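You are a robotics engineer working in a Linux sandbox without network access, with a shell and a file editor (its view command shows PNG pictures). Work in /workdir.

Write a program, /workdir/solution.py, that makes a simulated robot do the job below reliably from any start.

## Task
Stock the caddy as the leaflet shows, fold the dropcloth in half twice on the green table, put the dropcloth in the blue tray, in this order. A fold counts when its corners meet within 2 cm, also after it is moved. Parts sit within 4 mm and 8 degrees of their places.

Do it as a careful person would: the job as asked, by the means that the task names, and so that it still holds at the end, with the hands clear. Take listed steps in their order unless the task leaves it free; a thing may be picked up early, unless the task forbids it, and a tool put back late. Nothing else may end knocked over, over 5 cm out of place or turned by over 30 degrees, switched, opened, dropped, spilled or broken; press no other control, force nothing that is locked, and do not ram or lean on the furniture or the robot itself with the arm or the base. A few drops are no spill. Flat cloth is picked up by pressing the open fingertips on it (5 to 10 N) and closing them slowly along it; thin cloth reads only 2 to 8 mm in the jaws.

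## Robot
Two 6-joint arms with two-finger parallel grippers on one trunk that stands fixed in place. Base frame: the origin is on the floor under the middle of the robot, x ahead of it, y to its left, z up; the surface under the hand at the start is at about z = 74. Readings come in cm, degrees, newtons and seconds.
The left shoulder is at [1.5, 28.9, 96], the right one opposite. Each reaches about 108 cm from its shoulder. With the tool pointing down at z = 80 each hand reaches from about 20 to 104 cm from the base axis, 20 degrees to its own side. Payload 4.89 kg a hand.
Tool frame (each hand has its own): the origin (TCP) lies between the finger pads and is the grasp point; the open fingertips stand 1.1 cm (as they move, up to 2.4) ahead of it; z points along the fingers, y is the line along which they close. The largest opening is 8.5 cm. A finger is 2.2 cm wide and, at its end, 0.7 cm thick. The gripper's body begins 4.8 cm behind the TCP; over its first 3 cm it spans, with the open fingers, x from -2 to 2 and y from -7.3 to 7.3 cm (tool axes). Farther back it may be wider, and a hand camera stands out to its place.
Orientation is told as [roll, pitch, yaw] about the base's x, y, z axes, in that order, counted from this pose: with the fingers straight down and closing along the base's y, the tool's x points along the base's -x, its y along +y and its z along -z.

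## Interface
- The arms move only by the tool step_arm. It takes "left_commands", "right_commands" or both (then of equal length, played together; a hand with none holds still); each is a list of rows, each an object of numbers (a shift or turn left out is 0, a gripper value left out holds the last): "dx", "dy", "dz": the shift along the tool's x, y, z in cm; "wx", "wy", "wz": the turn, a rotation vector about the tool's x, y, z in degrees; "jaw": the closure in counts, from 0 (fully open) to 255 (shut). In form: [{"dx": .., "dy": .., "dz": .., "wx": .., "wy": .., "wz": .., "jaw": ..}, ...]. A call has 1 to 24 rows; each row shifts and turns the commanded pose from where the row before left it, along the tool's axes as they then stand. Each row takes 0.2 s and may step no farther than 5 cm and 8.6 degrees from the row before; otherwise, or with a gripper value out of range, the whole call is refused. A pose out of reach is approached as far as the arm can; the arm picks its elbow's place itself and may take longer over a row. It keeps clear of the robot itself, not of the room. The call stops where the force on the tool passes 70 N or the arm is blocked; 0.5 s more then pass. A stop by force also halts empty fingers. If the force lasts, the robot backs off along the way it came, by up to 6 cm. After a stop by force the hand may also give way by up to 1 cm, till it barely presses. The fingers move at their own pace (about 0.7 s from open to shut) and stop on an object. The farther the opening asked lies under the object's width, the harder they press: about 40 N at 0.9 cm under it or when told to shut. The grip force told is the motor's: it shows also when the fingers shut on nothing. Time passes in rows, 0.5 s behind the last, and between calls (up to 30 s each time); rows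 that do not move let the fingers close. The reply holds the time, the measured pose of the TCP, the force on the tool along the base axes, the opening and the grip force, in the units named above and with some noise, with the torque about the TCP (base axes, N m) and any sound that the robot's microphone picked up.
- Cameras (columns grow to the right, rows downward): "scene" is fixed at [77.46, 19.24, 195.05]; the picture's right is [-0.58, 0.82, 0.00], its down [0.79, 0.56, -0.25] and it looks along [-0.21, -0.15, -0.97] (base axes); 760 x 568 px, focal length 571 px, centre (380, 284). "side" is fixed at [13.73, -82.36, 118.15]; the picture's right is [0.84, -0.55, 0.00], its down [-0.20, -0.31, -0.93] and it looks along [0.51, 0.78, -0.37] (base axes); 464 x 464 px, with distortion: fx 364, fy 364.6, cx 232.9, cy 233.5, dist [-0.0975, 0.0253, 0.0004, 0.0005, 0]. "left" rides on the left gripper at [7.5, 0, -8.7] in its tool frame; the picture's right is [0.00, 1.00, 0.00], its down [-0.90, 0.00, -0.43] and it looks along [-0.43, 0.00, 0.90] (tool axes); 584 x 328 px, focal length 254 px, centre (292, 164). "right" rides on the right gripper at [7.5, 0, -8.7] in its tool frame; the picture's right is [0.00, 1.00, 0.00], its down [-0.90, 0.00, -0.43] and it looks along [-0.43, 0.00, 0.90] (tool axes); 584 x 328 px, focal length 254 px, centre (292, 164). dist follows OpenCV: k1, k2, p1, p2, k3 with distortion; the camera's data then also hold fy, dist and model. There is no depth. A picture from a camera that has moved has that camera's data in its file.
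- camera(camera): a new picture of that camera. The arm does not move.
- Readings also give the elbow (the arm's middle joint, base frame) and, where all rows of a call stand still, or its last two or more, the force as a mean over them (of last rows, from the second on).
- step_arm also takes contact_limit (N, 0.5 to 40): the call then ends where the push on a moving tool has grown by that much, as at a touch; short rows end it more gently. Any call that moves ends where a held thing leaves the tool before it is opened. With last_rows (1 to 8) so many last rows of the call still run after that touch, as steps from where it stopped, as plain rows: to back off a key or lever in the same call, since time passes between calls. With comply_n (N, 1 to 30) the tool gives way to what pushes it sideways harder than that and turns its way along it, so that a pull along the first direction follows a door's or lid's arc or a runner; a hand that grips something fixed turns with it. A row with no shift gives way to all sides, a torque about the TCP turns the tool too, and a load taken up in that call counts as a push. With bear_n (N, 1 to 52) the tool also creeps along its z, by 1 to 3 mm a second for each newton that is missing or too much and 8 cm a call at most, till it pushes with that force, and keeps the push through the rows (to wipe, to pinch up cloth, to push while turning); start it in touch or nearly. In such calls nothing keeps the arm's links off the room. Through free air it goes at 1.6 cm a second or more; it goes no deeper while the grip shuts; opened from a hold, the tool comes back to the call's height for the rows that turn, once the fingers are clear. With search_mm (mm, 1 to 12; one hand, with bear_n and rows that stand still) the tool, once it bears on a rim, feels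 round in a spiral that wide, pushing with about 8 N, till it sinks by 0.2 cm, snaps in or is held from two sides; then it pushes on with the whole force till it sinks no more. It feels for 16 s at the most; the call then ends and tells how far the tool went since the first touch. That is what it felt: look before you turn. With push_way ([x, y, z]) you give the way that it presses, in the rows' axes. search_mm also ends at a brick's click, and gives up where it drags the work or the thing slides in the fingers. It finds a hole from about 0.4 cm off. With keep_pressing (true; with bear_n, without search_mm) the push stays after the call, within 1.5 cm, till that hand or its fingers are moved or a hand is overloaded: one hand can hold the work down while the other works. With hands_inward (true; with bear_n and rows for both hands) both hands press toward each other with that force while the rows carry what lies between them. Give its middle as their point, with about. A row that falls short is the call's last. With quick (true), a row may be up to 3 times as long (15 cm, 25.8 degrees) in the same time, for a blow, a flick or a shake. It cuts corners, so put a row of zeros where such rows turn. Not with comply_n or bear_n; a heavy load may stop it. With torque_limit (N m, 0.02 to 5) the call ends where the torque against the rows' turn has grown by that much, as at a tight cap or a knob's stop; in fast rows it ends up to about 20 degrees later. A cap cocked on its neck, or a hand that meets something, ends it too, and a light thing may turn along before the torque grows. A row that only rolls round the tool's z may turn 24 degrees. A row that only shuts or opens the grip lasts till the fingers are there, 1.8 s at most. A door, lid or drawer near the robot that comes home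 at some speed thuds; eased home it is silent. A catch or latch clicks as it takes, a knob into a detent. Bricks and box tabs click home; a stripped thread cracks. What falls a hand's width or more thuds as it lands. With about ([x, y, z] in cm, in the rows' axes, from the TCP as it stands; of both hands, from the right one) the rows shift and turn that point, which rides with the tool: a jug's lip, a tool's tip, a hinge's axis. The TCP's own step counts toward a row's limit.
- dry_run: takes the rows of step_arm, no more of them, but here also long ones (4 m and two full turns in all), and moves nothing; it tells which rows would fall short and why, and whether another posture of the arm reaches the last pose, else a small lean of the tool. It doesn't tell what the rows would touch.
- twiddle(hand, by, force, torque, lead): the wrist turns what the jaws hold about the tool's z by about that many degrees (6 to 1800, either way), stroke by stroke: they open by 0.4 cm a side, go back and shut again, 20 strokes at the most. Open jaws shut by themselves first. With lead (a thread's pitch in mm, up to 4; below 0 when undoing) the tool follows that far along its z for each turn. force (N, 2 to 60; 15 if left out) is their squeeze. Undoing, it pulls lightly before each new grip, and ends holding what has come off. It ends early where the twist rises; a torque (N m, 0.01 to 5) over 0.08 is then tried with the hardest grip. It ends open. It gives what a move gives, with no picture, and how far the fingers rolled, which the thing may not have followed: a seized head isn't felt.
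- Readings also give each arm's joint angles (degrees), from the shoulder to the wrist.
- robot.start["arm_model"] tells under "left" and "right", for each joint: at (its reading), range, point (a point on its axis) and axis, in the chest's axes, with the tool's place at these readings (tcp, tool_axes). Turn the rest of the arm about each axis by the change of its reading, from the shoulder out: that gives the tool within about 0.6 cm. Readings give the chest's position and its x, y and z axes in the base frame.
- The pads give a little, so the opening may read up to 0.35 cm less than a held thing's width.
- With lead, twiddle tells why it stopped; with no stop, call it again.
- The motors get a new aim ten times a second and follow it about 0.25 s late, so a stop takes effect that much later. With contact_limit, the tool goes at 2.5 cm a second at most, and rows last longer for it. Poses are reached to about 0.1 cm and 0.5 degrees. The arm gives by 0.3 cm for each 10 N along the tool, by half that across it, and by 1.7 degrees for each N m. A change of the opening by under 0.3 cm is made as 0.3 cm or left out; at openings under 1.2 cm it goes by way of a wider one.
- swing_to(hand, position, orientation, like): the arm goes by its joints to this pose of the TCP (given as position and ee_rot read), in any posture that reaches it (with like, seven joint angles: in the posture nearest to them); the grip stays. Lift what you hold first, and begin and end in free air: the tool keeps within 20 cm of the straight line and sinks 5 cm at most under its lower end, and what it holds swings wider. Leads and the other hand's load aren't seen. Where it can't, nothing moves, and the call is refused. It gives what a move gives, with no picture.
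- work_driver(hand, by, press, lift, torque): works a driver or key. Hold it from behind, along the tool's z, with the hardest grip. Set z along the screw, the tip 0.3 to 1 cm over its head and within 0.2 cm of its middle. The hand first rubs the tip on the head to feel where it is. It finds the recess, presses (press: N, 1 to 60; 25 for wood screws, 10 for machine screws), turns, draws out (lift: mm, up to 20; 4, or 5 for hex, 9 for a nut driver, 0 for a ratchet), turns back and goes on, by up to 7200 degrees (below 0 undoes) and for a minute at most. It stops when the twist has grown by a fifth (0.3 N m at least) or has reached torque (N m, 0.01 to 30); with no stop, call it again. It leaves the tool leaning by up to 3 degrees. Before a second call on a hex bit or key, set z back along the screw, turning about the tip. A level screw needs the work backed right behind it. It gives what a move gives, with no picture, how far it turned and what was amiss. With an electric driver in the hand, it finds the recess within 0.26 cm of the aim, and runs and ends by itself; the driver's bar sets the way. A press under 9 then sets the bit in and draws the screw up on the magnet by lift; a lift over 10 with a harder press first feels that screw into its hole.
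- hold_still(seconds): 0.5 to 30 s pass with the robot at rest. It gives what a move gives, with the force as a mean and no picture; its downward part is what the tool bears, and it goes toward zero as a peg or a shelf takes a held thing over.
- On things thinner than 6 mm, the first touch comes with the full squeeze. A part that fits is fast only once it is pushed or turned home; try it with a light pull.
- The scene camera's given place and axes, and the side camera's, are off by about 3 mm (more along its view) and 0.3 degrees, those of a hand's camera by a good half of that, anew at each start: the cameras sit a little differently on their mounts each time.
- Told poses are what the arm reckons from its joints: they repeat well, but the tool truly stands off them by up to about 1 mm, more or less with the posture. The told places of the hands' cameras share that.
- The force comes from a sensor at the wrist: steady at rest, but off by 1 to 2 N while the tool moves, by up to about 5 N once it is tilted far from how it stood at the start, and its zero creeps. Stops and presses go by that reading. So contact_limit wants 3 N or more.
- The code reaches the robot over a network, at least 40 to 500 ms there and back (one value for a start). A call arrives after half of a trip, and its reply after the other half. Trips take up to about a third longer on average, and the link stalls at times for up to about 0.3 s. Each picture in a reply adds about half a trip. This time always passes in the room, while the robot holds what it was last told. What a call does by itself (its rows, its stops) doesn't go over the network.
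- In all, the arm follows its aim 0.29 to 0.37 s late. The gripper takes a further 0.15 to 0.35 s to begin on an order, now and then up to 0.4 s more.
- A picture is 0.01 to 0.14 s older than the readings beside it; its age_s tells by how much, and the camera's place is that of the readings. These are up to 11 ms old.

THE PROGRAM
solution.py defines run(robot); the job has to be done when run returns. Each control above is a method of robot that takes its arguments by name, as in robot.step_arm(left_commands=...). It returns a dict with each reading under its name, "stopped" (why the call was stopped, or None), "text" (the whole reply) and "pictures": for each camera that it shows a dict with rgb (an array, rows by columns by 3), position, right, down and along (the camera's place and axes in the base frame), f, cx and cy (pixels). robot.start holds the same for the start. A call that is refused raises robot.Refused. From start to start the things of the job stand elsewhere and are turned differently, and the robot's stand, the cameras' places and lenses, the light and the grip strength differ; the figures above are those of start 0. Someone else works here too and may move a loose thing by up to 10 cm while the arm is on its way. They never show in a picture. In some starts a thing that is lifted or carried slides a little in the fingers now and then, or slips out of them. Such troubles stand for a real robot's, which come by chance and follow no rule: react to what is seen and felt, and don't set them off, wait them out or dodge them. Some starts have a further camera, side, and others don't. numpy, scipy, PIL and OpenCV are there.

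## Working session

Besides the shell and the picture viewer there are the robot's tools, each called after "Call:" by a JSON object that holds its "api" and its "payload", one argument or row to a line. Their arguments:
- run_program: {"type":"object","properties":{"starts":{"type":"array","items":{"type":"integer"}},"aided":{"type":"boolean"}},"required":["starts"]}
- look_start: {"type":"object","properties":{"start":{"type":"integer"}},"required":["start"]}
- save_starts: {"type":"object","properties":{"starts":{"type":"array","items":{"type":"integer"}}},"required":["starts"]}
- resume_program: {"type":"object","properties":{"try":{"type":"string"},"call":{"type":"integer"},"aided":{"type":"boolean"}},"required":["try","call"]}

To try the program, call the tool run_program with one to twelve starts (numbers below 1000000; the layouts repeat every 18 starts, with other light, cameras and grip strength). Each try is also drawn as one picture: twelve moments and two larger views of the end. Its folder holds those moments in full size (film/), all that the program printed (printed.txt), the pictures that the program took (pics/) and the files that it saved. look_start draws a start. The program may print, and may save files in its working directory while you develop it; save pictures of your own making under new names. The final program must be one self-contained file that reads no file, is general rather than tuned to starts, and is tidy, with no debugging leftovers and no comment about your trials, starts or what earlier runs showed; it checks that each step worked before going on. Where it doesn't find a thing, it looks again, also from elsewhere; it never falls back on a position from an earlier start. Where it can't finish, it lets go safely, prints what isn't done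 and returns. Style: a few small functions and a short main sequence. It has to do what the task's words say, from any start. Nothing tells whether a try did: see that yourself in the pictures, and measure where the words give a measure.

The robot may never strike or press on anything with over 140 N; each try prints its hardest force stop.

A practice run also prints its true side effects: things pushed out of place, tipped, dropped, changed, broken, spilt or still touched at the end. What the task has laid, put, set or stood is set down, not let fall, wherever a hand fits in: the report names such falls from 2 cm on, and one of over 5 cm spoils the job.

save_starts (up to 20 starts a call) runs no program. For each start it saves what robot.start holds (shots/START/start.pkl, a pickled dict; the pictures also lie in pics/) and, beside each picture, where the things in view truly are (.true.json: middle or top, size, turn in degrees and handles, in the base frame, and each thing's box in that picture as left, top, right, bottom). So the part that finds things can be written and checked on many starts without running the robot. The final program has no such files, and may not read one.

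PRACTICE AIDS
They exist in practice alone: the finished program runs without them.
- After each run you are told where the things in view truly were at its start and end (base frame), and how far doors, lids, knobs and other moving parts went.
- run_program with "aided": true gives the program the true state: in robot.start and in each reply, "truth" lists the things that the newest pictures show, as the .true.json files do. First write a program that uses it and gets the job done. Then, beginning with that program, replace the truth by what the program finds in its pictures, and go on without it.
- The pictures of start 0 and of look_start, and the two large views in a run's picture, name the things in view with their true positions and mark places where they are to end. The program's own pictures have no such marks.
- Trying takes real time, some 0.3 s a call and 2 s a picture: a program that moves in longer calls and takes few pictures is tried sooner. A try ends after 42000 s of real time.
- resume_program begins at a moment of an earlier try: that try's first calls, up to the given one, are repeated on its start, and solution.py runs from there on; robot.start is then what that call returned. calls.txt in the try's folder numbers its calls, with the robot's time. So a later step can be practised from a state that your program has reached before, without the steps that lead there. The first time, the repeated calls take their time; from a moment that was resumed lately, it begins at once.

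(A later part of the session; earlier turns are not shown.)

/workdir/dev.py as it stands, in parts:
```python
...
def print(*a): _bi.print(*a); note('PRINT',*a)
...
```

```bash
cd /workdir; wc -l src/*.py; cat src/p6_cloth.py
```

```text
  261 src/p1_core.py
  151 src/p2_vision.py
  169 src/p3_parts.py
  352 src/p4_stock.py
  151 src/p5_sheet.py
  456 src/p6_cloth.py
    8 src/p9_main.py
 1548 total


# ---------------------------------------------------------------- holding the cloth

HANDS = (LEFT, RIGHT)
SIDE = {LEFT: 1, RIGHT: -1}
Pinch = namedtuple("Pinch", "xy inward axes opening drift")
V = dict(force=8, w=5.5, w1=5.0, tail1=1.2, tilt=45, land=1.8, w2=5.5, tail2=1.4, force2=8, w3=6.5, tail3=1.4, force3=10)


def lane(bench):
    """The middle and the width, along y, of the free table between the caddy and the tray."""
    rim = corners_of(bench.tray)[:, 1].min() + 0.6
    low, high = bench.caddy[1] + 13, min(rim, bench.caddy[1] + 69)
    return (low + high) / 2, high - low


def has_room(arms, ways, solids):
    """Whether the hands keep clear of the solids and of each other on their ways."""
    outside = hand_points(5)
    for leg, share in product(range(len(next(iter(ways.values())))), (0.25, 0.5, 0.75, 1)):
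        hands = [spread_out(between(([arms.aim[hand]] + way)[leg], way[leg], share), outside) for hand, way in ways.items()]
        if gap(np.concatenate(hands), solids).min() < 0.5 or (len(hands) > 1 and norm(hands[0][:, None] - hands[1]).min() < 4):
            return False
    return True


def first_feasible(arms, bench, plans):
    """The first of several plans that has room and is in reach, or None; each begins with the hands' lists of poses."""
    solids = bench.solids()[1:] + [bench.tray]
    return next((plan for plan in plans if has_room(arms, plan[0], solids) and arms.reaches(plan[0])), None)


def look_down(arms, targets, height):
    """Pictures of the table around a target for each hand."""
    ways = {}
    for hand, xy in targets.items():
        rise(arms, hand)
        for pitch in (15, 5, -5, -15, -25, -35):
            axes = tool_axes(0, pitch)
            pose = Pose(vec(xy - (height * np.tan(np.radians(13 - pitch)), 0), TABLE + height) - axes @ CAMERA_MOUNT, axes)
            if arms.reaches({hand: [pose]}):
                ways[hand] = [pose]
                break
    if ways:
        arms.go(ways, width=1.5)
    return [arms.look(hand) for hand in targets]


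def park(arms, bench, hand):
    """Take a hand out of the other one's way."""
    rise(arms, hand)
    arms.move(hand, Pose(vec(42, lane(bench)[0] + SIDE[hand] * 46, 112), tool_axes()))


def find_tray(arms, bench):
    pictures, tray = [], None
    for shift in ((0, 0), (-10, 0), (14, 0), (0, 12), (0, -12)):
        pictures += look_down(arms, {LEFT: (tray.xy if tray else bench.corner + (28, 100)) + shift}, 45)
        tray = see_tray(pictures, bench)
        if tray and np.abs(tray.half - (14.9, 10.9)).max() < 0.6:
            bench.tray = tray._replace(half=tray.half - 0.6)
            note("tray", tray)
            return
    raise Unfinished("the blue tray was not found")


def look_at_cloth(arms, bench):
    """The cloth's outline, from as many views as it takes to see all of it."""
    pictures, sheet = [], None
    centre = vec(bench.caddy[0] + 8, lane(bench)[0])
    for shift in ((0, 0), (12, 0), (-11, 0), (0, 14), (0, -14)):
        pictures += look_down(arms, {hand: centre + shift + (0, SIDE[hand] * 15) for hand in HANDS}, 50)
        sheet = see_cloth(pictures, bench)
        if sheet and sheet.whole:
            break
    if sheet is None:
        raise Unfinished("the cloth is not on the table")
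    note("sheet", sheet.area, sheet.whole, [(tip.xy, tip.flaw) for tip in sheet.tips if tip.flaw < 1.2])
    truth(arms, "seen")
    return sheet


def fingertips_at(xy, height, axes, opening=0.0):
    """The tool pose with the fingertips' lowest edge at this height over the table."""
    return Pose(vec(xy, TABLE + height + 1.1 * abs(axes[2, 0])) - axes[:, 2] * fingertip(opening), axes)


def tipped(axes, swing):
    """Tool axes with the fingers swung toward a level direction, by as many degrees as that is long."""
    return turn([swing[1], -swing[0], 0]) @ axes


def reaching(hand, xy, height, axes):
    """Like fingertips_at, but with the fingers swung outward as far as the arm needs to get there."""
    out = xy - (6, 42 * SIDE[hand])
    for lean in range(0, 50, 3):
        cos, sin = toward(lean)
        if np.hypot(norm(out) - 26.7 * sin - 10 * cos, TABLE + height - 96 + 26.7 * cos - 10 * sin) < 80:
            break
    return fingertips_at(xy, height, tipped(axes, unit(out) * lean))


def pinch_at(edge, inward, tail, opening, near=0, lean=0, drift=0.5):
    """A pinch that leaves a tail of cloth outside the fingers; its yaw is the one nearest to near."""
    axes = tool_axes(near + wrap(heading(inward) - 90 - near, 180))
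    away = axes[:2, 0] * np.sign(axes[:2, 0] @ (edge - (6, 0)))
    level = inward * 12 / opening if tail < 0.2 else 0
    return Pinch(edge + inward * (tail + opening / 2), inward, tipped(axes, away * lean + level), opening, drift)


def approach(pinch):
    low = fingertips_at(pinch.xy, 0, pinch.axes, pinch.opening)
    back = low.axes[:, 2]
    return [shifted(low, (0, 0, 10) - 3 * back), shifted(low, -3 * back), shifted(low, -1.5 * back), low]


def gathered(pinch):
    """Where the fingertips are once they have shut."""
    return pinch.xy + pinch.inward * pinch.opening * pinch.drift


def holds_cloth(arms, hand):
    return 0.08 < arms.width(hand) < 2.5 and arms.squeeze(hand) > 2


def in_turn(*stages):
    return {hand: [stage[hand] for stage in stages] for hand in stages[0]}


class Hold:
    """Pinches of one or both hands that carry the cloth as one, and the swing that they are to give it."""

    def __init__(self, pinches, swing=0.0):
        self.pinches, self.swing = pinches, swing
        ends = [gathered(pinch) for pinch in pinches.values()]
        self.middle, self.span = np.mean(ends, axis=0), norm(ends[0] - ends[-1])
        self.sides = {hand: unit(end - self.middle) / 2 for hand, end in zip(pinches, ends)}

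    def at(self, xy, height, share=1, tilt=(0, 0)):
        """The hands' poses with the middle between their fingertips at a place, after a share of the swing."""
        swing = spin(self.swing * share)
        return {hand: reaching(hand, xy + swing[:2, :2] @ self.sides[hand] * (self.span - 0.4), height, tipped(swing @ pinch.axes, tilt))
                for hand, pinch in self.pinches.items()}

    def lifting(self, xy, height):
        """Two stages that lift the cloth and swing it to hang at a place."""
        return [self.at((self.middle + xy) / 2, 0.55 * height, 0.5), self.at(xy, height)]

    def landing(self, xy, direction, tilt, floor=0.0):
        """Three stages that bring the fingertips forward and down to a place, pointing back at the cloth."""
        return [self.at(xy - direction * back, floor + V["land"] + height, 1, -direction * tilt * share)
                for back, height, share in ((4.5, 5.5, 0.6), (0.6, 1.5, 1), (0, 0, 1))]

    def ways(self, *stages):
        """The hands' ways down to the pinches and on through the stages."""
        return {hand: approach(pinch)[::3] + [stage[hand] for stage in stages] for hand, pinch in self.pinches.items()}


def nudge(arms, rows):
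    """Play rows as they are, and keep the aims up to date."""
    arms.send(rows)
    for hand in rows:
        shift = sum(vec(0, row.get("dy", 0), row.get("dz", 0)) for row in rows[hand])
        arms.aim[hand] = arms.pose(hand) if arms.reading["stopped"] else compose(arms.aim[hand], Pose(shift, np.eye(3)))


def closing_rows(pinch, opening):
    """Rows that shut the fingers slowly while the inner fingertip stays where it is."""
    widths = [*np.arange(opening, 1.3, -0.45), 0]
    way = -np.sign(pinch.axes[:2, 1] @ pinch.inward) * pinch.drift
    slope = -pinch.axes[2, 1] / pinch.axes[2, 2]
    shifts = [{"dy": way * (after - before), "dz": fingertip(before) - fingertip(after) + slope * way * (after - before)}
              for before, after in zip(widths, widths[1:])]
    return [shift | {"jaw": jaw_counts(width)} for shift, width in zip([{}] + shifts + [{}] * 2, widths[1:] + [0] * 3)]


def take_hold(arms, pinches, force):
    """Press the open fingertips on the cloth and gather it between them."""
    opening = next(iter(pinches.values())).opening
    ways = {hand: approach(pinch) for hand, pinch in pinches.items()}
    arms.go({hand: way[:1] for hand, way in ways.items()}, width=opening)
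    if V.get("pics"): [arms.look(hand) for hand in pinches]
    arms.go({hand: way[1:3] for hand, way in ways.items()}, step=(3.5, 1.6))
    idle = {hand: arms.force(hand)[2] for hand in pinches}
    arms.follow({hand: way[3:] for hand, way in ways.items()}, step=0.35, contact_limit=force + 4)
    for _ in range(6):
        lack = {hand: force + idle[hand] - arms.force(hand)[2] for hand in pinches}
        if max(map(abs, lack.values())) < 2.5:
            break
        nudge(arms, {hand: [{"dz": 0.03 * lack[hand]}, {}, {}] for hand in pinches})
    for _ in range(3):
        nudge(arms, {hand: closing_rows(pinch, opening) for hand, pinch in pinches.items()})
        opening = min(map(arms.width, pinches))
        if not arms.reading["stopped"]:
            break
    arms.follow({hand: [shifted(arms.aim[hand], vec(pinch.inward * 2 * pinch.drift, 2.5))] for hand, pinch in pinches.items()}, step=1)
    note("PINCH", [(hand[0], pinch.xy, pinch.inward, arms.width(hand), arms.squeeze(hand)) for hand, pinch in pinches.items()])
    if V.get("pics"): [arms.look(hand) for hand in pinches]; truth(arms, "pinched")


def let_go_of_cloth(arms, hands, opening=3.0):
    note("RELEASE", [(hand[0], spread_out(arms.pose(hand), vec(0, 0, 2.47)), arms.width(hand)) for hand in hands])
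    if V.get("pics"): [arms.look(hand) for hand in hands]; truth(arms, "held")
    arms.grip(hands, opening)
    out = {hand: shifted(arms.aim[hand], (0, 0, 1.2) - 3.5 * arms.aim[hand].axes[:, 2]) for hand in hands}
    arms.follow({hand: [out[hand]] for hand in hands}, step=1, width=opening + 1.5)
    arms.go({hand: [shifted(out[hand], (0, 0, 11))] for hand in hands}, step=4)
    if V.get("pics"): [arms.look(hand) for hand in hands]; truth(arms, "released")


def sweep(arms, stages, step):
    """Move through the stages, and carry on if the cloth slips out of a hand."""
    for stage, stride in zip(stages, np.broadcast_to(step, len(stages))):
        for _ in range(3):
            if arms.follow(in_turn(stage), step=stride):
                break
            if "left the tool" not in str(arms.reading["stopped"]):
                raise Setback(arms.reading["stopped"] or "a move fell short")


def put_down(arms):
    """After a setback: lower whatever the hands hold of the cloth and let go of it."""
    hands = [hand for hand in HANDS if holds_cloth(arms, hand)]
    if hands:
        sweep(arms, [{hand: at_height(arms.aim[hand], min(TABLE + 7, arms.aim[hand].place[2])) for hand in hands}], 3)
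        let_go_of_cloth(arms, hands)


# ---------------------------------------------------------------- opening the cloth

def hem_hold(sheet, hem, facing, out, tail, opening):
    """A hold on both ends of a hem that is to be swung till the way into the cloth has this heading."""
    swing, along, pinches = wrap(facing - heading(hem.inward)), unit(hem.left - hem.right), {}
    hands = HANDS if facing == 0 else HANDS[::-1]
    for hand, end, way in zip(hands, (hem.left, hem.right), (-along, along)):
        flat = any(norm(tip.xy - end) < 0.1 for tip in sheet.tips)
        edge = end + way * 1.6 if flat else sheet.outline[norm(sheet.outline - end - way * 3.5).argmin()]
        pinches[hand] = pinch_at(edge, hem.inward, tail, opening, -SIDE[hand] * out * 90 - swing)
    return Hold(pinches, swing)


def hem_holds(sheet, hems, tail, opening):
    for hem in hems:
        for facing in sorted((0, 180), key=lambda facing: abs(wrap(facing - heading(hem.inward)))):
            for out in (1, -1) if abs(wrap(facing - heading(hem.inward))) < 115 else ():
                yield hem, hem_hold(sheet, hem, facing, out, tail, opening)


def hem_promise(sheet, hem, handled):
    """How likely it is that hanging the cloth from a hem brings out the two corners of a short edge."""
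    length = norm(hem.left - hem.right)
    flaw, corner = min((tip.flaw, tuple(tip.xy)) for tip in sheet.tips if min(norm(tip.xy - (hem.left, hem.right))) < 0.1)
    tucked = any(norm(place - corner) < 9 for place in handled)
    return min(length, 33) - 10 * flaw - 14 * tucked + (0 if hem.longest < 38 else 9 if length < 37 else -4)


def tip_promise(pair):
    return pair[0].quality + pair[1].quality + 1.5 * np.exp(-((norm(pair[0].xy - pair[1].xy) - 37) / 11) ** 2)


def opening_holds(sheet, handled):
    """Holds that should open the cloth further, the most promising first, each with the height to lift it to."""
    hems = [hem for hem in find_hems(sheet) if norm(hem.left - hem.right) > 21 and hem_promise(sheet, hem, handled) > 13]
    for hem, hold in hem_holds(sheet, sorted(hems, key=lambda hem: -hem_promise(sheet, hem, handled)), 1.4, V["w"]):
        note("hem", hem, hem_promise(sheet, hem, handled))
        yield hold, 40 if norm(hem.left - hem.right) > 38 else 50, False
    pairs = [(a, b) for a, b in product(sheet.tips, repeat=2) if a.xy[1] > b.xy[1] - 8 and norm(a.xy - b.xy) > 21]
    for pair, turned in product(sorted(pairs, key=tip_promise, reverse=True)[:6], (0, 45)):
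        swing = wrap(90 - heading(pair[0].xy - pair[1].xy))
        yield Hold({hand: pinch_at(tip.xy, tip.inward, 1.5, V["w"], -SIDE[hand] * turned - swing / 2, drift=0)
                    for hand, tip in zip(HANDS, pair)}, swing), 45, True
    for tip, hand in product(sorted(sheet.tips, key=lambda tip: -tip.quality), HANDS):
        yield Hold({hand: pinch_at(tip.xy, tip.inward, 1.5, V["w"], drift=0)}), 52, False


def opening_plans(bench, sheet, handled):
    for hold, top, stretch in opening_holds(sheet, handled):
        for inset in (0, 6):
            start = vec(max(bench.caddy[0] - 10.5, 29) + inset, lane(bench)[0])
            yield hold.ways(*hold.lifting(start, top)), hold, start, top, stretch


def laying_plans(bench, hold, start, top):
    """Ways to lay hanging cloth down away from the robot, the longest first."""
    for far, back, narrower in ((33, 6, 0), (30, 4, 0), (27, 2, 0), (23, 0, 0), (19, 0, 0), (23, 0, 6), (19, 0, 8)):
        hold.span -= narrower
        travel = min(bench.caddy[0] + far - start[0], top - 5)
        end = vec(min(start[0] + travel + 1, bench.caddy[0] + far - back), start[1])
        stages = [hold.at(start + (travel, 0), top - travel + 1), hold.at(end, 3)]
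        yield in_turn(*stages), stages


def pull_taut(arms, bench, hold, place, height):
    """Move the hands apart till the cloth between them is straight."""
    span, hold.span = hold.span, max(hold.span, lane(bench)[1] - 8)
    if all(holds_cloth(arms, hand) for hand in HANDS) and arms.reaches(in_turn(hold.at(place, height))):
        arms.follow(in_turn(hold.at(place, height)), step=0.4, contact_limit=3)
        span = norm(np.subtract(*(spread_out(arms.pose(hand), vec(0, 0, fingertip(0))) for hand in HANDS))) - 0.3
    hold.span = span
    note("TAUT", span, arms.width(LEFT), arms.width(RIGHT))


def spread(arms, bench, sheet, handled):
    """Hang the cloth up and lay it down so that it trails behind the hands; returns where they let go."""
    plan = first_feasible(arms, bench, opening_plans(bench, sheet, handled))
    if plan is None:
        raise Unfinished("the cloth is out of reach")
    _, hold, start, top, stretch = plan
    note("SPREAD", [pinch.xy for pinch in hold.pinches.values()], hold.swing, top, stretch)
    for hand in set(HANDS) - set(hold.pinches):
        park(arms, bench, hand)
    take_hold(arms, hold.pinches, V["force"])
    if any(holds_cloth(arms, hand) for hand in hold.pinches):
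        sweep(arms, hold.lifting(start, top), 4)
        if stretch:
            pull_taut(arms, bench, hold, start, top)
        tr(arms, "hung")
        plan = first_feasible(arms, bench, laying_plans(bench, hold, start, top))
        if plan is None:
            raise Setback("there is no room to lay the cloth down")
        sweep(arms, plan[1], 3)
    handled = [arms.aim[hand].place[:2] for hand in hold.pinches]
    let_go_of_cloth(arms, list(hold.pinches), 4)
    return handled


# ---------------------------------------------------------------- folding the cloth

def first_fold_plans(bench, sheet):
    """Ways to hang the cloth from a short edge, lay its lower half down and bring the edge over it."""
    hems = [hem for hem in find_hems(sheet) if hem.corners == 2 and abs(norm(hem.left - hem.right) - CLOTH_WIDTH) < 1.6]
    middle = vec(np.clip(45, bench.caddy[0] + 3, bench.caddy[0] + 9), min(lane(bench)[0], bench.caddy[1] + 39))
    for hem, hold in hem_holds(sheet, hems, V["tail1"], V["w1"]):
        direction = toward(heading(hem.inward) + hold.swing)
        edge, hang = middle + direction * 12.5, CLOTH_LENGTH - V["tail1"] - V["w1"]
        stages = hold.lifting(edge + direction * 5, hang + 4.5) + [hold.at(edge - direction * 26, hang - 24), hold.at(edge - direction * 16, hang - 29)]
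        yield hold.ways(*stages, *hold.landing(edge - direction * 6, direction, V["tilt"] / 2)), hold, stages, edge, direction


def corner_near(sheet, place, reach):
    tips = [tip for tip in (sheet.tips if sheet else ()) if tip.flaw < 0.9 and norm(tip.xy - place) < reach]
    return min(tips, key=lambda tip: tip.flaw).xy if tips else None


def land(arms, bench, hold, place, direction):
    """Bring the fingertips down at a place, and let the held hem spring out flat."""
    plan = first_feasible(arms, bench, ([in_turn(*hold.landing(place, direction, V["tilt"] * k)), k] for k in (1, 0.75, 0.5, 0)))
    if plan is None:
        raise Setback("there is no room to lay the edge down")
    note("LAND", place, direction, V["tilt"] * plan[1])
    arms.go(plan[0], step=(2, 1.5, 0.8))
    let_go_of_cloth(arms, list(hold.pinches))


def fold_lengthwise(arms, bench, plan):
    """Lift a short edge, lay the lower half of the cloth flat and bring the edge down on the other one."""
    _, hold, stages, edge, direction = plan
    note("FOLD1", [pinch.xy for pinch in hold.pinches.values()], hold.swing, edge, direction)
    V["pics"] = 1
    take_hold(arms, hold.pinches, V["force"])
    if not all(holds_cloth(arms, hand) for hand in HANDS):
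        raise Setback("the fingers did not get hold of the cloth")
    sweep(arms, stages[:2] + stages[1:2], (3.5, 2.5, 1))
    tr(arms, "hung")
    sweep(arms, stages[2:], 2.5)
    sheet = see_cloth([arms.look(hand) for hand in HANDS], bench)
    left, right = (corner_near(sheet, edge + (0, SIDE[hand] * CLOTH_WIDTH / 2), 9) for hand in HANDS)
    note("TARGETS", left, right, [(tip.xy, tip.flaw) for tip in sheet.tips])
    truth(arms, "laid")
    if not all(holds_cloth(arms, hand) for hand in HANDS):
        raise Setback("the cloth slipped out of the fingers")
    if left is None or right is None or abs(norm(left - right) - CLOTH_WIDTH) > 2:
        raise Setback("the lower half of the cloth does not lie flat")
    skew = heading(left - right) - 90
    hold.swing, direction = hold.swing + skew, toward(heading(direction) + skew)
    land(arms, bench, hold, (left + right) / 2 - direction * (V["tail1"] + V["w1"]), direction)
    return direction


def sides_of(sheet):
    """The corners of a folded cloth: the near right, near left, far right and far left one."""
    corners = fit_rectangle(sheet.outline)[0]
    pairs = corners[np.argsort(corners[:, 0])].reshape(2, 2, 2)
    return np.array([pair[np.argsort(pair[:, 1])] for pair in pairs])


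def second_fold_plans(sheet, open_side):
    """Ways to carry one side of the once folded cloth over to the other."""
    near, far = sides_of(sheet)
    opening, tail = V["w2"], V["tail2"]
    insets = (3.2, 1.6) if open_side[0] > 0 else (1.6, 3.2)
    for (a, b), leans, flip, hands in product(((0, 1), (1, 0)), ((0, 0), (12, 0), (25, 0), (0, -20), (15, -15), (25, 15)), (180, 0), (HANDS[::-1], HANDS)):
        direction, up = unit(near[b] + far[b] - near[a] - far[a]), unit(far[a] - near[a])
        hold = Hold({hand: pinch_at(edge, direction, tail, opening, yaw, lean) for hand, edge, yaw, lean in
                     zip(hands, (near[a] + insets[0] * up, far[a] - insets[1] * up), (0, flip), leans)})
        travel = direction * (norm(near[b] + far[b] - near[a] - far[a]) / 2 - 2 * (tail + opening))
        stages = [hold.at(hold.middle + travel * share, height * norm(travel)) for share, height in ((0.25, 0.33), (0.5, 0.42))]
        yield hold.ways(*stages, *hold.landing(hold.middle + travel, direction, V["tilt"] * 0.75)), hold, stages, travel, (near[b], far[b])


def fold_across(arms, bench, sheet, open_side):
    plan = first_feasible(arms, bench, second_fold_plans(sheet, open_side))
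    if plan is None:
        raise Setback("the sides of the cloth are out of reach")
    _, hold, stages, travel, targets = plan
    note("FOLD2", [(hand[0], pinch.xy, pinch.axes[:, 2], pinch.axes[:, 0]) for hand, pinch in hold.pinches.items()], travel, targets)
    take_hold(arms, hold.pinches, V["force2"])
    if not all(holds_cloth(arms, hand) for hand in HANDS):
        raise Setback("the fingers did not get hold of the cloth")
    sweep(arms, stages[:1], 2)
    [arms.look(hand) for hand in HANDS]; check_layers(arms, hold, 2)
    sweep(arms, stages[1:], 2)
    seen = see_cloth([arms.look(hand) for hand in HANDS], bench)
    note("TARGET", [corner_near(seen, target, 3) for target in targets], targets)
    truth(arms, "half way")
    land(arms, bench, hold, hold.middle + travel, unit(travel))


def carry_to_tray(arms, bench, sheet, open_side):
    """Lift the folded cloth by its open short edge and lay it in the tray."""
    opening, tail = V["w3"], V["tail3"]
    held, other = sides_of(sheet).mean(1)[::-1 if open_side[0] > 0 else 1]
    park(arms, bench, RIGHT)
    find_tray(arms, bench)
    pinch, length = pinch_at(held, unit(other - held), tail, opening, -90), norm(other - held)
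    hold = Hold({LEFT: pinch}, wrap(bench.tray.yaw - heading(pinch.inward), 180))
    take_hold(arms, hold.pinches, V["force3"])
    if not holds_cloth(arms, LEFT):
        raise Setback("the fingers did not get hold of the cloth")
    along, hang = toward(heading(pinch.inward) + hold.swing), length - tail - opening
    start, end = bench.tray.xy - along * (length / 2 + 2), bench.tray.xy + along * (hang - length / 2)
    sweep(arms, [hold.at(hold.middle + pinch.inward * 4, 7, 0)], 2)
    arms.look(LEFT); check_layers(arms, hold, 4)
    sweep(arms, [hold.at(hold.middle + pinch.inward * 12, hang + 8, 0), hold.at(start + along * 3, hang + 8)], 2.5)
    tr(arms, "carried")
    sweep(arms, [hold.at(start + along * 2, hang + 2), hold.at(end - along * 7, 9.5)], (1.5, 2))
    arms.go(in_turn(*hold.landing(end, along, min(V["tilt"], 32), 0.7)), step=(2, 1.5, 0.8))
    let_go_of_cloth(arms, [LEFT])


def fold_once(arms, bench):
    handled = []
    for _ in range(V.get("tries", 8)):
        sheet = look_at_cloth(arms, bench)
        try:
            plan = first_feasible(arms, bench, first_fold_plans(bench, sheet))
            if plan:
                return fold_lengthwise(arms, bench, plan)
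            handled = spread(arms, bench, sheet, handled)
        except Setback as setback:
            print(f"opening the cloth: {setback}")
            V["pics"] = 0
            handled = [arms.aim[hand].place[:2] for hand in HANDS]
            put_down(arms)
    raise Unfinished("the cloth could not be opened")
```

```bash
cd /workdir; cat x2.py; cat xc.py; cat t18.py; cat src/p5_sheet.py
```

```text
import traceback
def guarded(name,f,*a):
    try:
        r=f(*a); return True if r is None else r
    except Exception as e:
        note('EXC',name,traceback.format_exc()); _bi.print('EXC',name,str(e)[:70]); return None
def check_layers(arms,hold,n):
    c=truth(arms,'layers')
    if c is None: return
    up=int((c[:,2]>TABLE+(2.2 if n==2 else 1.0)).sum()); note('LAYERS',n,up,{k:V[k] for k in V if k[-1] in '23'},[arms.width(h) for h in hold.pinches])
    if up<n and not V.get('last'):
        arms.go(in_turn(hold.at(hold.middle,1.5,0,-next(iter(hold.pinches.values())).inward*0)),step=1.5)
        let_go_of_cloth(arms,list(hold.pinches)); raise Setback('not all layers')
def run(robot):
    arms=begin(robot); k=layout_of(arms)
    V.update(w1=(5,5.5,4.6)[k%3],tail1=(1.2,0.8,1.2,-0.3)[k%4],tilt=(45,45,30,0,45)[k%5],land=(1.8,2.6)[k//2%2])
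    multi=[(5.5,1.4,8),(5.5,-0.4,10),(7,1.4,15)]; multi=multi[k//3%3:]+multi[:k//3%3]
    note('V',k,V)
    arms.move(LEFT, Pose(vec(45, 45, 108), tool_axes()))
    bench=guarded('study',study_bench,arms)
    if bench is None: return
    guarded('stock',stock_caddy,arms,bench); note('STOCKED',[p.seated for p in bench.parts])
    if not guarded('tray',find_tray,arms,bench): return
    side=guarded('fold1',fold_once,arms,bench)
    if side is None: return
    note('DONE1')
    for i,m in enumerate(multi):
        V.update(w2=m[0],tail2=m[1],force2=m[2],last=i==2)
        if guarded('fold2',lambda:fold_across(arms,bench,look_at_cloth(arms,bench),side)): break
        guarded('put',put_down,arms)
    note('DONE2'); multi=multi[i:]+multi[:i]
    for i,m in enumerate(multi):
        V.update(w3=m[0]+1,tail3=m[1],force3=m[2]+2,last=i==2)
        if guarded('carry',lambda:carry_to_tray(arms,bench,look_at_cloth(arms,bench),side)): break
        guarded('put',put_down,arms)
    guarded('end',look_down,arms,{LEFT:bench.tray.xy},35); truth(arms,'END')
KEYS=[[68.7, 32.1], [57.9, 36.1], [46.9, 33.7], [40.5, 24.3], [55.1, 27.3], [47.2, 24.0], [66.5, 20.8], [53.8, 24.7], [61.6, 25.0], [60.2, 24.1], [58.3, 16.8], [51.7, 30.9], [59.6, 11.7], [43.9, 8.2], [53.5, 22.3], [51.4, 10.1], [61.6, 23.8], [53.0, 20.1]]
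def layout_of(arms):
    c=truth_cloth(arms); return int(norm(np.array(KEYS)-c[3][:2]).argmin())
def truth_cloth(arms):
    T=arms.robot.start.get('truth',[])+arms.robot.camera(camera='scene')['truth']
    return [t for t in T if t['name']=='dropcloth'][0]['own_corners']
def begin(robot):
    if 'left_position' not in robot.start: robot.start=robot.hold_still(seconds=0.5)
    return Arms(robot)
def truth(arms,tag=''):
    for k in range(2):
        for t in getattr(arms,'truth',None) or []:
            if t['name']=='dropcloth':
                c=np.array(t['own_corners']); note('CLOTH',tag,c.tolist(),t['lies_open'],t['top_z'],'sides',norm(c-np.roll(c,-1,0)),'diag',norm(c[:2]-c[2:])); return c
        if not k: arms.truth=arms.robot.camera(camera='scene').get('truth')
def aided_bench(arms):
    T=arms.robot.start.get('truth',[])+arms.robot.camera(camera='scene')['truth']
    for t in T:
        if t['name']=='paint caddy': cx,cy=t['centre'][:2]; break
        if t['name']=='green table': cx,cy=vec(*t['top'][:2])-(21.5,43); break
    return Bench(vec(cx,cy,0),vec(cx-13.4,cy-19.9),vec(cx+35.8,cy+3),[])
def clear_parts(arms,bench):
    arms.move(LEFT, Pose(vec(45, 45, 108), tool_axes()))
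    arms.view(RIGHT,vec(bench.caddy[:2]+(15,12),TABLE+42),0,10,1.5)
    shapes={'sanding':BLOCK,'painter':TAPE,'wall':BOTTLE,'mini':SLEEVE,'sage':POT,'brick':POT,'slate':POT,'trim':POT}
    for _ in range(9):
        T=[t for t in arms.truth if t['name'].split()[0] in shapes and t['centre'][2]>74 and t['centre'][1]>bench.caddy[1]+6 and t['centre'][0]<bench.shelf[0]-1.5 and t['centre'][0]>bench.caddy[0]-10]
        if not T: break
        t=max(T,key=lambda t:t['centre'][1]); s=shapes[t['name'].split()[0]]
        p=vec(*t['centre'][:2],TABLE+s.height-s.depth+2.3)-((0,4.38,0) if s is TAPE else 0); A=tool_axes(wrap(t['yaw']+90,180) if s is BLOCK else 0)
        try:
            arms.move(RIGHT,Pose(vec(p[:2],92),A),Pose(p,A),width=s.width+2,step=(4.8,3)); arms.grip([RIGHT],s.width-0.8)
            arms.follow({RIGHT:[Pose(vec(p[:2],98),A),Pose(vec(bench.caddy[0]+12,bench.corner[1]-12,98),A)]},step=4.8); arms.grip([RIGHT],8)
        except Setback as e: note('clear',e); rise(arms,RIGHT)
        arms.view(RIGHT,vec(bench.caddy[:2]+(15,12),TABLE+42),0,10,1.5)
def tr(arms,tag=''):
    arms.truth=arms.robot.camera(camera='scene').get('truth'); return truth(arms,tag)
exec(open('dv.py').read())
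import sys,re
LAY=pickle.load(open('layouts.pkl','rb'))
def states(s,run):
    b=bench_at(*LAY[s%18][0][:2]); out=[]; cur=[]
    log=open(f'runs/{run}_start{s}/log.txt').read().split('\n')
    files={int(re.search(r'snap(\d+)',f).group(1)):f for f in glob.glob(f'runs/{run}_start{s}/snap*.pkl')}
    for l in log:
        if l.startswith('  snap') and 'look_down' in l: cur.append(int(l.split()[1]))
        elif l.startswith('tray'): cur=[]
        elif l.startswith('sheet'): out.append([cur,[]]); cur=[]
        elif l.startswith(('SPREAD','FOLD1')) and out: out[-1][1]=[vec(*map(float,m.split())) for m in re.findall(r'\[([^\]]*)\]',l)][:2]
    return b,[([pickle.load(open(files[k],'rb')) for k in ks],m) for ks,m in out]
if __name__=='__main__':
    rows=[]; n=7
    for s in map(int,sys.argv[2:]):
        b,St=states(s,sys.argv[1]); ims=[]
        for ds,marks in St[:n]:
            pics=[P(d) for d in ds]; sh=see_cloth(pics,b); c=[t for d in ds for t in thing(d,'dropcloth')]
            ims.append(show_sheet(pics,b,sh,c[0]['own_corners'] if c else None,half=(27,32),cell=0.25,marks=marks))
        ims+=[ims[0]*0]*(n-len(ims)); rows.append(np.hstack(ims))
    cv2.imwrite('v/a.png',np.vstack(rows))


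# ---------------------------------------------------------------- seeing the cloth and the tray

CELL = 0.2
CLOTH_LENGTH, CLOTH_WIDTH = 50.0, 35.0
Tip = namedtuple("Tip", "xy inward quality flaw")
Hem = namedtuple("Hem", "left right inward corners longest")
Sheet = namedtuple("Sheet", "outline area middle tips whole")


def corners_of(solid):
    half = solid.half + solid.radius
    return np.array([placed(vec(half * signs, z), solid.xy + ((z - solid.bottom) * solid.lean, 0), solid.yaw)
                     for signs in product((-1, 1), repeat=2) for z in (solid.bottom, solid.top)])


def warmth(picture, points):
    """How orange the picture is at these points, and how red."""
    colours = sample(cv2.GaussianBlur(picture.rgb, (0, 0), 0.8), picture.pixels(points))
    return tint(colours)[..., :2] @ (1, -0.5), colours[..., 0]


def cloth_evidence(picture, grid):
    """Positive where the picture shows cloth, negative where it shows something else, NaN where it shows nothing."""
    warm, red = warmth(picture, grid)
    seen = picture.shows(grid) & (red > 22)
    plain = seen & (red < 245) & (warm > -0.25)
    if plain.sum() < 500:
        return np.full(warm.shape, np.nan)
    limit = np.percentile(warm[plain], 12) + 0.19
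    if (plain & (warm > limit)).sum() > 200:
        limit = np.median(warm[plain & (warm > limit)]) - 0.09
    return np.where(seen, np.where(red < 245, warm - limit, 0.1), np.nan)


def largest_patch(mask, grid):
    """The outline of the largest patch of a mask on a level grid, in even steps of CELL; None if there is none."""
    disc = cv2.getStructuringElement(cv2.MORPH_ELLIPSE, (5, 5))
    mask = cv2.morphologyEx(mask.astype(np.uint8), cv2.MORPH_OPEN, np.ones((3, 3), np.uint8))
    contours = cv2.findContours(cv2.morphologyEx(mask, cv2.MORPH_CLOSE, disc), cv2.RETR_EXTERNAL, cv2.CHAIN_APPROX_NONE)[0]
    contour = max(contours, key=cv2.contourArea, default=None)
    if contour is None or cv2.contourArea(contour) * CELL ** 2 < 25:
        return None
    points = grid[contour[:, 0, 1], contour[:, 0, 0], :2]
    points = sum(np.roll(points, k, 0) for k in (-1, 0, 1)) / 3
    along = np.cumsum(norm(points - np.roll(points, 1, 0)))
    steps = np.arange(0, along[-1], CELL)
    return np.stack([np.interp(steps, along, values, period=along[-1]) for values in points.T], -1)


def fit_corner(outline, index):
    """Where the straight legs on both sides of an outline's point cross, and how far they are from a flat corner."""
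    legs = [outline[(index + side * np.arange(7, 40)) % len(outline)] for side in (-1, 1)]
    normals = np.array([np.linalg.svd(leg - leg.mean(0))[2][1] for leg in legs])
    levels = [leg @ normal for leg, normal in zip(legs, normals)]
    crossing = np.linalg.lstsq(normals, np.mean(levels, axis=1))[0]
    return crossing, max(np.ptp(levels, axis=1).max() / 2, norm(outline - crossing).min() - 0.2, 3 * abs(normals[0] @ normals[1]))


def find_tips(outline):
    """The points where an outline comes to a tip; the quality tells how much each is like a true corner."""
    def legs(length):
        return [(np.roll(outline, side * round(length / CELL), 0) - outline) @ (1, 1j) for side in (-1, 1)]

    def angles(length):
        ahead, behind = legs(length)
        return np.degrees(np.angle(behind / ahead)) % 360

    blunt = angles(1.6) + angles(3.5)
    likeness = np.mean([np.exp(-((angles(length) - 93) / 22) ** 2) for length in (1.6, 3.5, 7, 12)], axis=0)
    halfway = np.degrees(np.angle(legs(5)[0])) + angles(5) / 2
    tips = []
    for index in np.argsort(blunt)[:(blunt < 290).sum()]:
        if all(norm(outline[index] - tip.xy) > 4 for tip in tips):
            corner, flaw = fit_corner(outline, index)
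            tips.append(Tip(corner if flaw < 0.6 else outline[index], toward(halfway[index]), likeness[index], flaw))
    return tips


def straight_run(outline, start, side):
    """How far an outline runs straight on from one of its points: the point where that ends."""
    points = np.roll(outline[::side], -norm(outline[::side] - start).argmin(), 0)
    for count in range(min(len(points) // 2, 270), 10, -3):
        if np.abs((points[:count] - start) @ toward(heading(points[count] - start) + 90)).max() < 1:
            break
    return points[count]


def find_hems(sheet):
    """The straight edges that begin at flat corners; left and right are as seen looking into the cloth."""
    corners = [tip for tip in sheet.tips if tip.flaw < 0.8]
    for corner in corners:
        ends = [straight_run(sheet.outline, corner.xy, side) for side in (1, -1)]
        for end in ends:
            others = [other.xy for other in corners if norm(other.xy - end) < 3.5]
            left, right = corner.xy, (others + [end])[0]
            if toward(heading(left - right) - 90) @ corner.inward < 0:
                left, right = right, left
            yield Hem(left, right, toward(heading(left - right) - 90), 1 + len(others), max(norm(ends - corner.xy)))


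def see_cloth(pictures, bench):
    """The cloth's outline on the table, or None."""
    grid = level_grid(bench.corner + (33.5, 66), (33, 38), TABLE + 0.2, CELL)
    for picture in pictures:
        for solid in bench.furniture()[1:] + [bench.stocked_caddy()]:
            picture.hide(corners_of(solid._replace(radius=0.7)))
    evidence = np.fmin.reduce([cloth_evidence(picture, grid) for picture in pictures])
    outline = largest_patch(evidence > 0, grid)
    if outline is None:
        return None
    shape = cv2.moments(outline.astype(np.float32))
    unseen = cv2.dilate(np.isnan(evidence).astype(np.uint8), np.ones((5, 5), np.uint8))
    hidden = unseen[tuple(np.round((outline - grid[0, 0, :2]) / CELL).astype(int).T)].sum() * CELL
    return Sheet(outline, shape["m00"], vec(shape["m10"], shape["m01"]) / shape["m00"], find_tips(outline), hidden < 4)


def blueness(picture, grid):
    """How much bluer than the table the picture is on a grid, NaN where it shows nothing."""
    colours = sample(cv2.GaussianBlur(picture.rgb, (0, 0), 0.8), picture.pixels(grid)) + 4
    blue = np.where(picture.shows(grid), np.log(colours[..., 2] / colours[..., 1]), np.nan)
    return blue - np.nanpercentile(blue, 15)


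def see_tray(pictures, bench):
    """The blue tray as far as it is seen, with its long side along its own x; None if it is not seen."""
    grid = level_grid(bench.corner + (35, 98), (33, 28), TABLE + 4, CELL)
    outline = largest_patch(np.fmin.reduce([blueness(picture, grid) for picture in pictures]) > 0.16, grid)
    if outline is None:
        return None
    middle, size, yaw = cv2.minAreaRect(outline.astype(np.float32))
    return Solid(vec(*middle), wrap(yaw + 90 * (size[1] > size[0]), 180), np.sort(size)[::-1] / 2 - 2, 2, TABLE, TABLE + 4)


def fit_rectangle(outline):
    """The corners, anticlockwise, of the four straight edges that best follow an outline, and its worst misfit."""
    corners = cv2.boxPoints(cv2.minAreaRect(outline.astype(np.float32))).astype(float)
    for _ in range(2):
        sides = np.roll(corners, -1, 0) - corners
        offsets = (outline[:, None] - corners) @ (1, 1j) / (unit(sides) @ (1, 1j))
        nearest, lines = np.abs(offsets.imag).argmin(1), []
        for k in range(4):
            points = outline[nearest == k].astype(np.float32)
            if len(points) < 10:
                return corners, 99.0
            dx, dy, x, y = cv2.fitLine(points, cv2.DIST_HUBER, 0.3, 0.01, 0.01)[:, 0]
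            lines.append((-dy, dx, dy * x - dx * y))
        crossings = np.cross(np.roll(lines, 1, 0), lines)
        corners = crossings[:, :2] / crossings[:, 2:]
    return corners, max(np.abs(offsets.imag).min(1).max(), 0.7 * norm(outline[:, None] - corners).min(0).max())
```

```bash
cd /workdir; cat src/p1_core.py; cat dev.py; cat build.py
```

```text
"""Stock the paint caddy, fold the dropcloth twice and lay it in the blue tray.

Lengths are in cm, angles in degrees and forces in N. Places are in the base frame.
"""
from collections import namedtuple
from itertools import product

import cv2
import numpy as np
from scipy.spatial.transform import Rotation

LEFT, RIGHT = "left", "right"
TABLE = 74.0
CAMERA_MOUNT = np.array([7.5, 0.0, -8.8])


class Setback(Exception):
    """A step did not work out; it may be tried again."""


class Unfinished(Exception):
    """A step of the job could not be done."""


# ---------------------------------------------------------------- geometry

Pose = namedtuple("Pose", "place axes")
Solid = namedtuple("Solid", "xy yaw half radius bottom top lean", defaults=[0])


def vec(*values):
    return np.hstack(values).astype(float)


def norm(vectors):
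    return np.linalg.norm(vectors, axis=-1)


def unit(vectors):
    return vectors / np.maximum(norm(vectors), 1e-9)[..., None]


def wrap(angle, period=360):
    return (angle + period / 2) % period - period / 2


def heading(direction):
    return np.degrees(np.arctan2(direction[1], direction[0]))


def toward(angle):
    return vec(np.cos(np.radians(angle)), np.sin(np.radians(angle)))


def turn(rotation_vector):
    return Rotation.from_rotvec(rotation_vector, degrees=True).as_matrix()


def spin(yaw):
    return turn([0, 0, yaw])


def tool_axes(yaw=0, pitch=0, roll=0):
    """Axes of a tool that points down at zero angles."""
    return spin(yaw) @ turn([0, pitch, 0]) @ turn([roll, 0, 0]) @ np.diag([-1.0, 1.0, -1.0])


def turn_between(axes, other):
    return Rotation.from_matrix(axes.T @ other).as_rotvec(degrees=True)


def compose(outer, inner):
    return Pose(outer.place + outer.axes @ inner.place, outer.axes @ inner.axes)


def relative(origin, pose):
    return Pose(origin.axes.T @ (pose.place - origin.place), origin.axes.T @ pose.axes)


def shifted(pose, shift):
    return Pose(pose.place + shift, pose.axes)


def at_height(pose, z):
    return Pose(vec(pose.place[:2], z), pose.axes)


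def between(start, end, share):
    return Pose(start.place + (end.place - start.place) * share,
                start.axes @ turn(turn_between(start.axes, end.axes) * share))


def spread_out(pose, points):
    """Points given in a pose's own frame, in the base frame."""
    return pose.place + points @ pose.axes.T


def placed(points, xy, yaw, z=0.0):
    return points @ spin(yaw).T + vec(xy, z)


def gap(points, solids):
    """Distance from each point to the nearest upright rounded box, negative inside one."""
    nearest = np.full(points.shape[:-1], 99.0)
    for solid in solids:
        offset = points[..., :2] - solid.xy - (points[..., 2:] - solid.bottom) * (solid.lean, 0)
        beyond = np.abs(offset @ spin(solid.yaw)[:2, :2]) - solid.half
        side = norm(np.maximum(beyond, 0)) + np.minimum(beyond.max(-1), 0) - solid.radius
        height = np.maximum(points[..., 2] - solid.top, solid.bottom - points[..., 2])
        nearest = np.minimum(nearest, np.maximum(side, height))
    return nearest


def ring(radius, z, x=0.0, y=0.0, count=48):
    """A level circle as edge pieces, each a point and its neighbour along the edge."""
    angle = np.linspace(0, 2 * np.pi, count, endpoint=False)[:, None] + [0, 0.01]
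    return np.stack([x + radius * np.cos(angle), y + radius * np.sin(angle), z + 0 * angle], -1)


def line(start, end, spacing=0.4):
    """A straight edge as edge pieces."""
    start, end = vec(*start), vec(*end)
    count = max(2, round(norm(end - start) / spacing))
    share = np.linspace(0, 1, count + 2)[1:-1, None] + [0, 0.001]
    return start + share[..., None] * (end - start)


def frame(half_x, half_y, z, x=0.0, y=0.0):
    """A level rectangle as edge pieces."""
    corners = [(x + i * half_x, y + j * half_y, z) for i, j in ((1, 1), (-1, 1), (-1, -1), (1, -1))]
    return np.concatenate([line(corners[k - 1], corners[k]) for k in range(4)])


# ---------------------------------------------------------------- the gripper's shape

def fingertip(width):
    """How far the fingertips stand ahead of the TCP at this opening."""
    return float(np.interp(width, [0, 1.8, 3.1, 4.5, 5.8, 7.2, 8.5], [2.47, 2.47, 2.38, 2.24, 1.97, 1.6, 1.13]))


def finger_sections(width):
    """Corners of cross-sections through both fingers, in the tool frame."""
    tip, inner, knuckle = fingertip(width), width / 2, 6.3 + 0.14 * width
    sections = [(tip, 1.1, inner, inner + 0.75), (tip - 0.7, 1.1, inner, inner + 1.35),
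                (tip - 2.2, 1.1, inner, inner + 1.35), (tip - 3.8, 1.1, inner, inner + 1.35),
                (tip - 4.7, 1.9, inner, inner + 3.1), (-4.8, 1.9, 0.7, (inner + 3.1 + knuckle) / 2),
                (-6.7, 1.9, 0, knuckle), (-9.6, 1.9, 0, knuckle)]
    return np.array([[[(x, side * y, z) for x in (-half, half) for y in (near, far)]
                      for z, half, near, far in sections] for side in (-1, 1)])


def hand_points(width):
    """Points on the outside of the gripper, its camera and the wrist, in the tool frame."""
    corners = finger_sections(width).reshape(-1, 4, 3)
    fingers = [(corners[:, i] + corners[:, j]) / 2 for i in range(4) for j in range(i, 4)]
    wrist = [ring(4.3, z, count=12)[:, 0] for z in (-8, -12, -16, -20, -25, -30)]
    camera = list(product((-5.3, 6, 8, 10), (-2.2, 0, 2.2), (-8, -12)))
    return np.concatenate(fingers + wrist + [camera])


# ---------------------------------------------------------------- moving

def row_between(start, end):
    step = vec(relative(start, end).place, turn_between(start.axes, end.axes))
    return dict(zip(("dx", "dy", "dz", "wx", "wy", "wz"), step.tolist()))


def jaw_counts(width):
    return int(np.clip(round((8.52 - width) / 0.0334), 0, 255))


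class Arms:
    """Both arms, with the poses they were last told and their latest readings."""

    def __init__(self, robot):
        self.robot, self.reading = robot, robot.start
        self.aim = {hand: self.pose(hand) for hand in (LEFT, RIGHT)}
        self.camera_error = {hand: np.zeros(6) for hand in (LEFT, RIGHT)}

    def pose(self, hand):
        return Pose(vec(*self.reading[hand + "_position"]), tool_axes(*self.reading[hand + "_ee_rot"][::-1]))

    def width(self, hand):
        return self.reading[hand + "_grip_width"]

    def squeeze(self, hand):
        return self.reading[hand + "_grip_force"]

    def force(self, hand):
        return vec(*self.reading[hand + "_ft_force"])

    def look(self, hand):
        data = self.robot.camera(camera=hand)["pictures"][hand]
        return Picture(data, self.pose(hand), self.width(hand)).correct(self.camera_error[hand])

    def reaches(self, ways):
        """Whether the hands can pass through their lists of poses."""
        rows = {hand + "_commands": [row_between(*pair) for pair in zip([self.aim[hand]] + way, way)]
                for hand, way in ways.items()}
        try:
            return "short" not in self.robot.dry_run(**rows)["text"]
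        except self.robot.Refused:
            return False

    def send(self, rows, **options):
        self.reading = self.robot.step_arm(**{hand + "_commands": rows[hand] for hand in rows}, **options)
        note(self.reading, rows, options)

    def follow(self, ways, step=4.5, width=None, **options):
        """Move the hands together through their lists of poses; tells whether they got to the end."""
        if not self.reaches(ways):
            raise Setback("a pose is out of reach")
        tracks = {hand: [self.aim[hand]] for hand in ways}
        for leg, stride in enumerate(np.broadcast_to(step, len(next(iter(ways.values()))))):
            ends = {hand: (tracks[hand][-1], way[leg]) for hand, way in ways.items()}
            count = 1 + int(max(max(norm(b.place - a.place) / stride, norm(turn_between(a.axes, b.axes)) / 8)
                                for a, b in ends.values()))
            for hand in ways:
                tracks[hand] += [between(*ends[hand], (k + 1) / count) for k in range(count)]
        for first in range(1, len(next(iter(tracks.values()))), 24):
            pieces = {hand: [self.aim[hand]] + track[first:first + 24] for hand, track in tracks.items()}
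            jaw = {} if width is None else {"jaw": jaw_counts(width)}
            self.send({hand: [row_between(*pair) | jaw for pair in zip(piece, piece[1:])]
                       for hand, piece in pieces.items()}, **options)
            if not all([self.arrived(hand, piece[-1]) for hand, piece in pieces.items()]):
                return False
        return True

    def arrived(self, hand, aim):
        """Bring the hand's aim up to date after a call, and tell whether the hand got there."""
        pose = self.pose(hand)
        miss = max(norm(pose.place - aim.place), norm(turn_between(pose.axes, aim.axes)) / 4)
        failed = bool(self.reading["stopped"]) or miss > 1.2
        self.aim[hand] = pose if failed or (miss > 0.2 and norm(self.force(hand)) < 2.5) else aim
        return not failed

    def go(self, ways, **options):
        """Like follow, for moves that nothing should stop."""
        if not self.follow(ways, **options):
            raise Setback(self.reading["stopped"] or "a move fell short")

    def move(self, hand, *poses, **options):
        self.go({hand: list(poses)}, **options)

    def feel(self, hand, *poses, limit=6, step=0.45):
        """Move slowly and stop at a touch; tells whether the way was free."""
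        return self.follow({hand: list(poses)}, step=step, contact_limit=limit)

    def grip(self, hands, width):
        self.send({hand: [{"jaw": jaw_counts(width)}] for hand in hands})

    def view(self, hand, eye, yaw=0, pitch=15, width=None):
        """A picture from eye, or from as near to it as the arm reaches."""
        for lean, back in ((0, 0), (12, 0), (24, 2), (24, 8), (36, 14)):
            axes = tool_axes(yaw, pitch - lean)
            pose = Pose(vec(*eye) - (back, 0, 0) - axes @ CAMERA_MOUNT, axes)
            if self.reaches({hand: [pose]}):
                self.move(hand, pose, width=width)
                break
        return self.look(hand)


# dev hooks
import pickle as _pk, time as _tm, sys as _sys, builtins as _bi
np.set_printoptions(precision=2,suppress=True,linewidth=200)
_LOG=open('log.txt','w',buffering=1); _T0=_tm.time(); _N=[0]
def _f(x):
    if isinstance(x,(float,np.floating)): return f'{x:.2f}'
    if isinstance(x,(list,tuple)): return '('+' '.join(map(_f,x))+')'
    return str(x)
def _who():
    f=_sys._getframe(2); n=[]
    while f and len(n)<2:
        c=f.f_code.co_name
        if c not in('send','follow','go','move','feel','grip','look','view','_look','<listcomp>','rise'): n.append(c)
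        f=f.f_back
    return n[0]
def note(*a):
    if isinstance(a[0],dict) and 'stopped' in a[0]:
        r=a[0]
        for h in a[1]: _bi.print('  >',_who(),h[0],len(a[1][h]),r[h+'_position'],r[h+'_ee_rot'],'F',r[h+'_ft_force'],'w',r[h+'_grip_width'],r[h+'_grip_force'],'t',r['time_s'],round(_tm.time()-_T0),(r['stopped'] or '')[:110],file=_LOG)
    else: _bi.print(*map(_f,a),file=_LOG)
def print(*a): _bi.print(*a); note('PRINT',*a)
def _look(self,hand):
    r=self.robot.camera(camera=hand); d=r['pictures'][hand]; _N[0]+=1; tag=_who(); self.truth=r.get('truth')
    _pk.dump(dict(pic=d,truth=r.get('truth'),tcp=tuple(self.pose(hand)),w=self.width(hand),tag=tag,hand=hand,err=self.camera_error[hand]),open(f'snap{_N[0]:03d}_{tag}.pkl','wb'))
    note('  snap',_N[0],tag,hand[0])
    return Picture(d,self.pose(hand),self.width(hand)).correct(self.camera_error[hand])
Arms.look=_look
_reaches=Arms.reaches
def _r(self,ways):
    ok=_reaches(self,ways)
    if not ok: note('  unreachable',[(h[0],[p.place for p in w]) for h,w in ways.items()])
    return ok
Arms.reaches=_r
import sys,glob,re
src=''.join(open(f).read() for f in sorted(glob.glob('/workdir/src/p*.py')))
if 'final' in sys.argv: src=re.sub(r'^ *note\(.*\n','',src,flags=re.M)
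else:
    src+=open('/workdir/dev.py').read()
    for f in sys.argv[1:]: src+='\n'+open(f).read()
open('/workdir/solution.py','w').write(src); compile(src,'s','exec'); print(src.count('\n'),'lines')
```

```bash
cd /workdir; python3 t18.py 015 54 55 57 58; python3 -c "
import cv2; print(cv2.imread('v/a.png').shape)"
```

```text
(868, 1799, 3)
```

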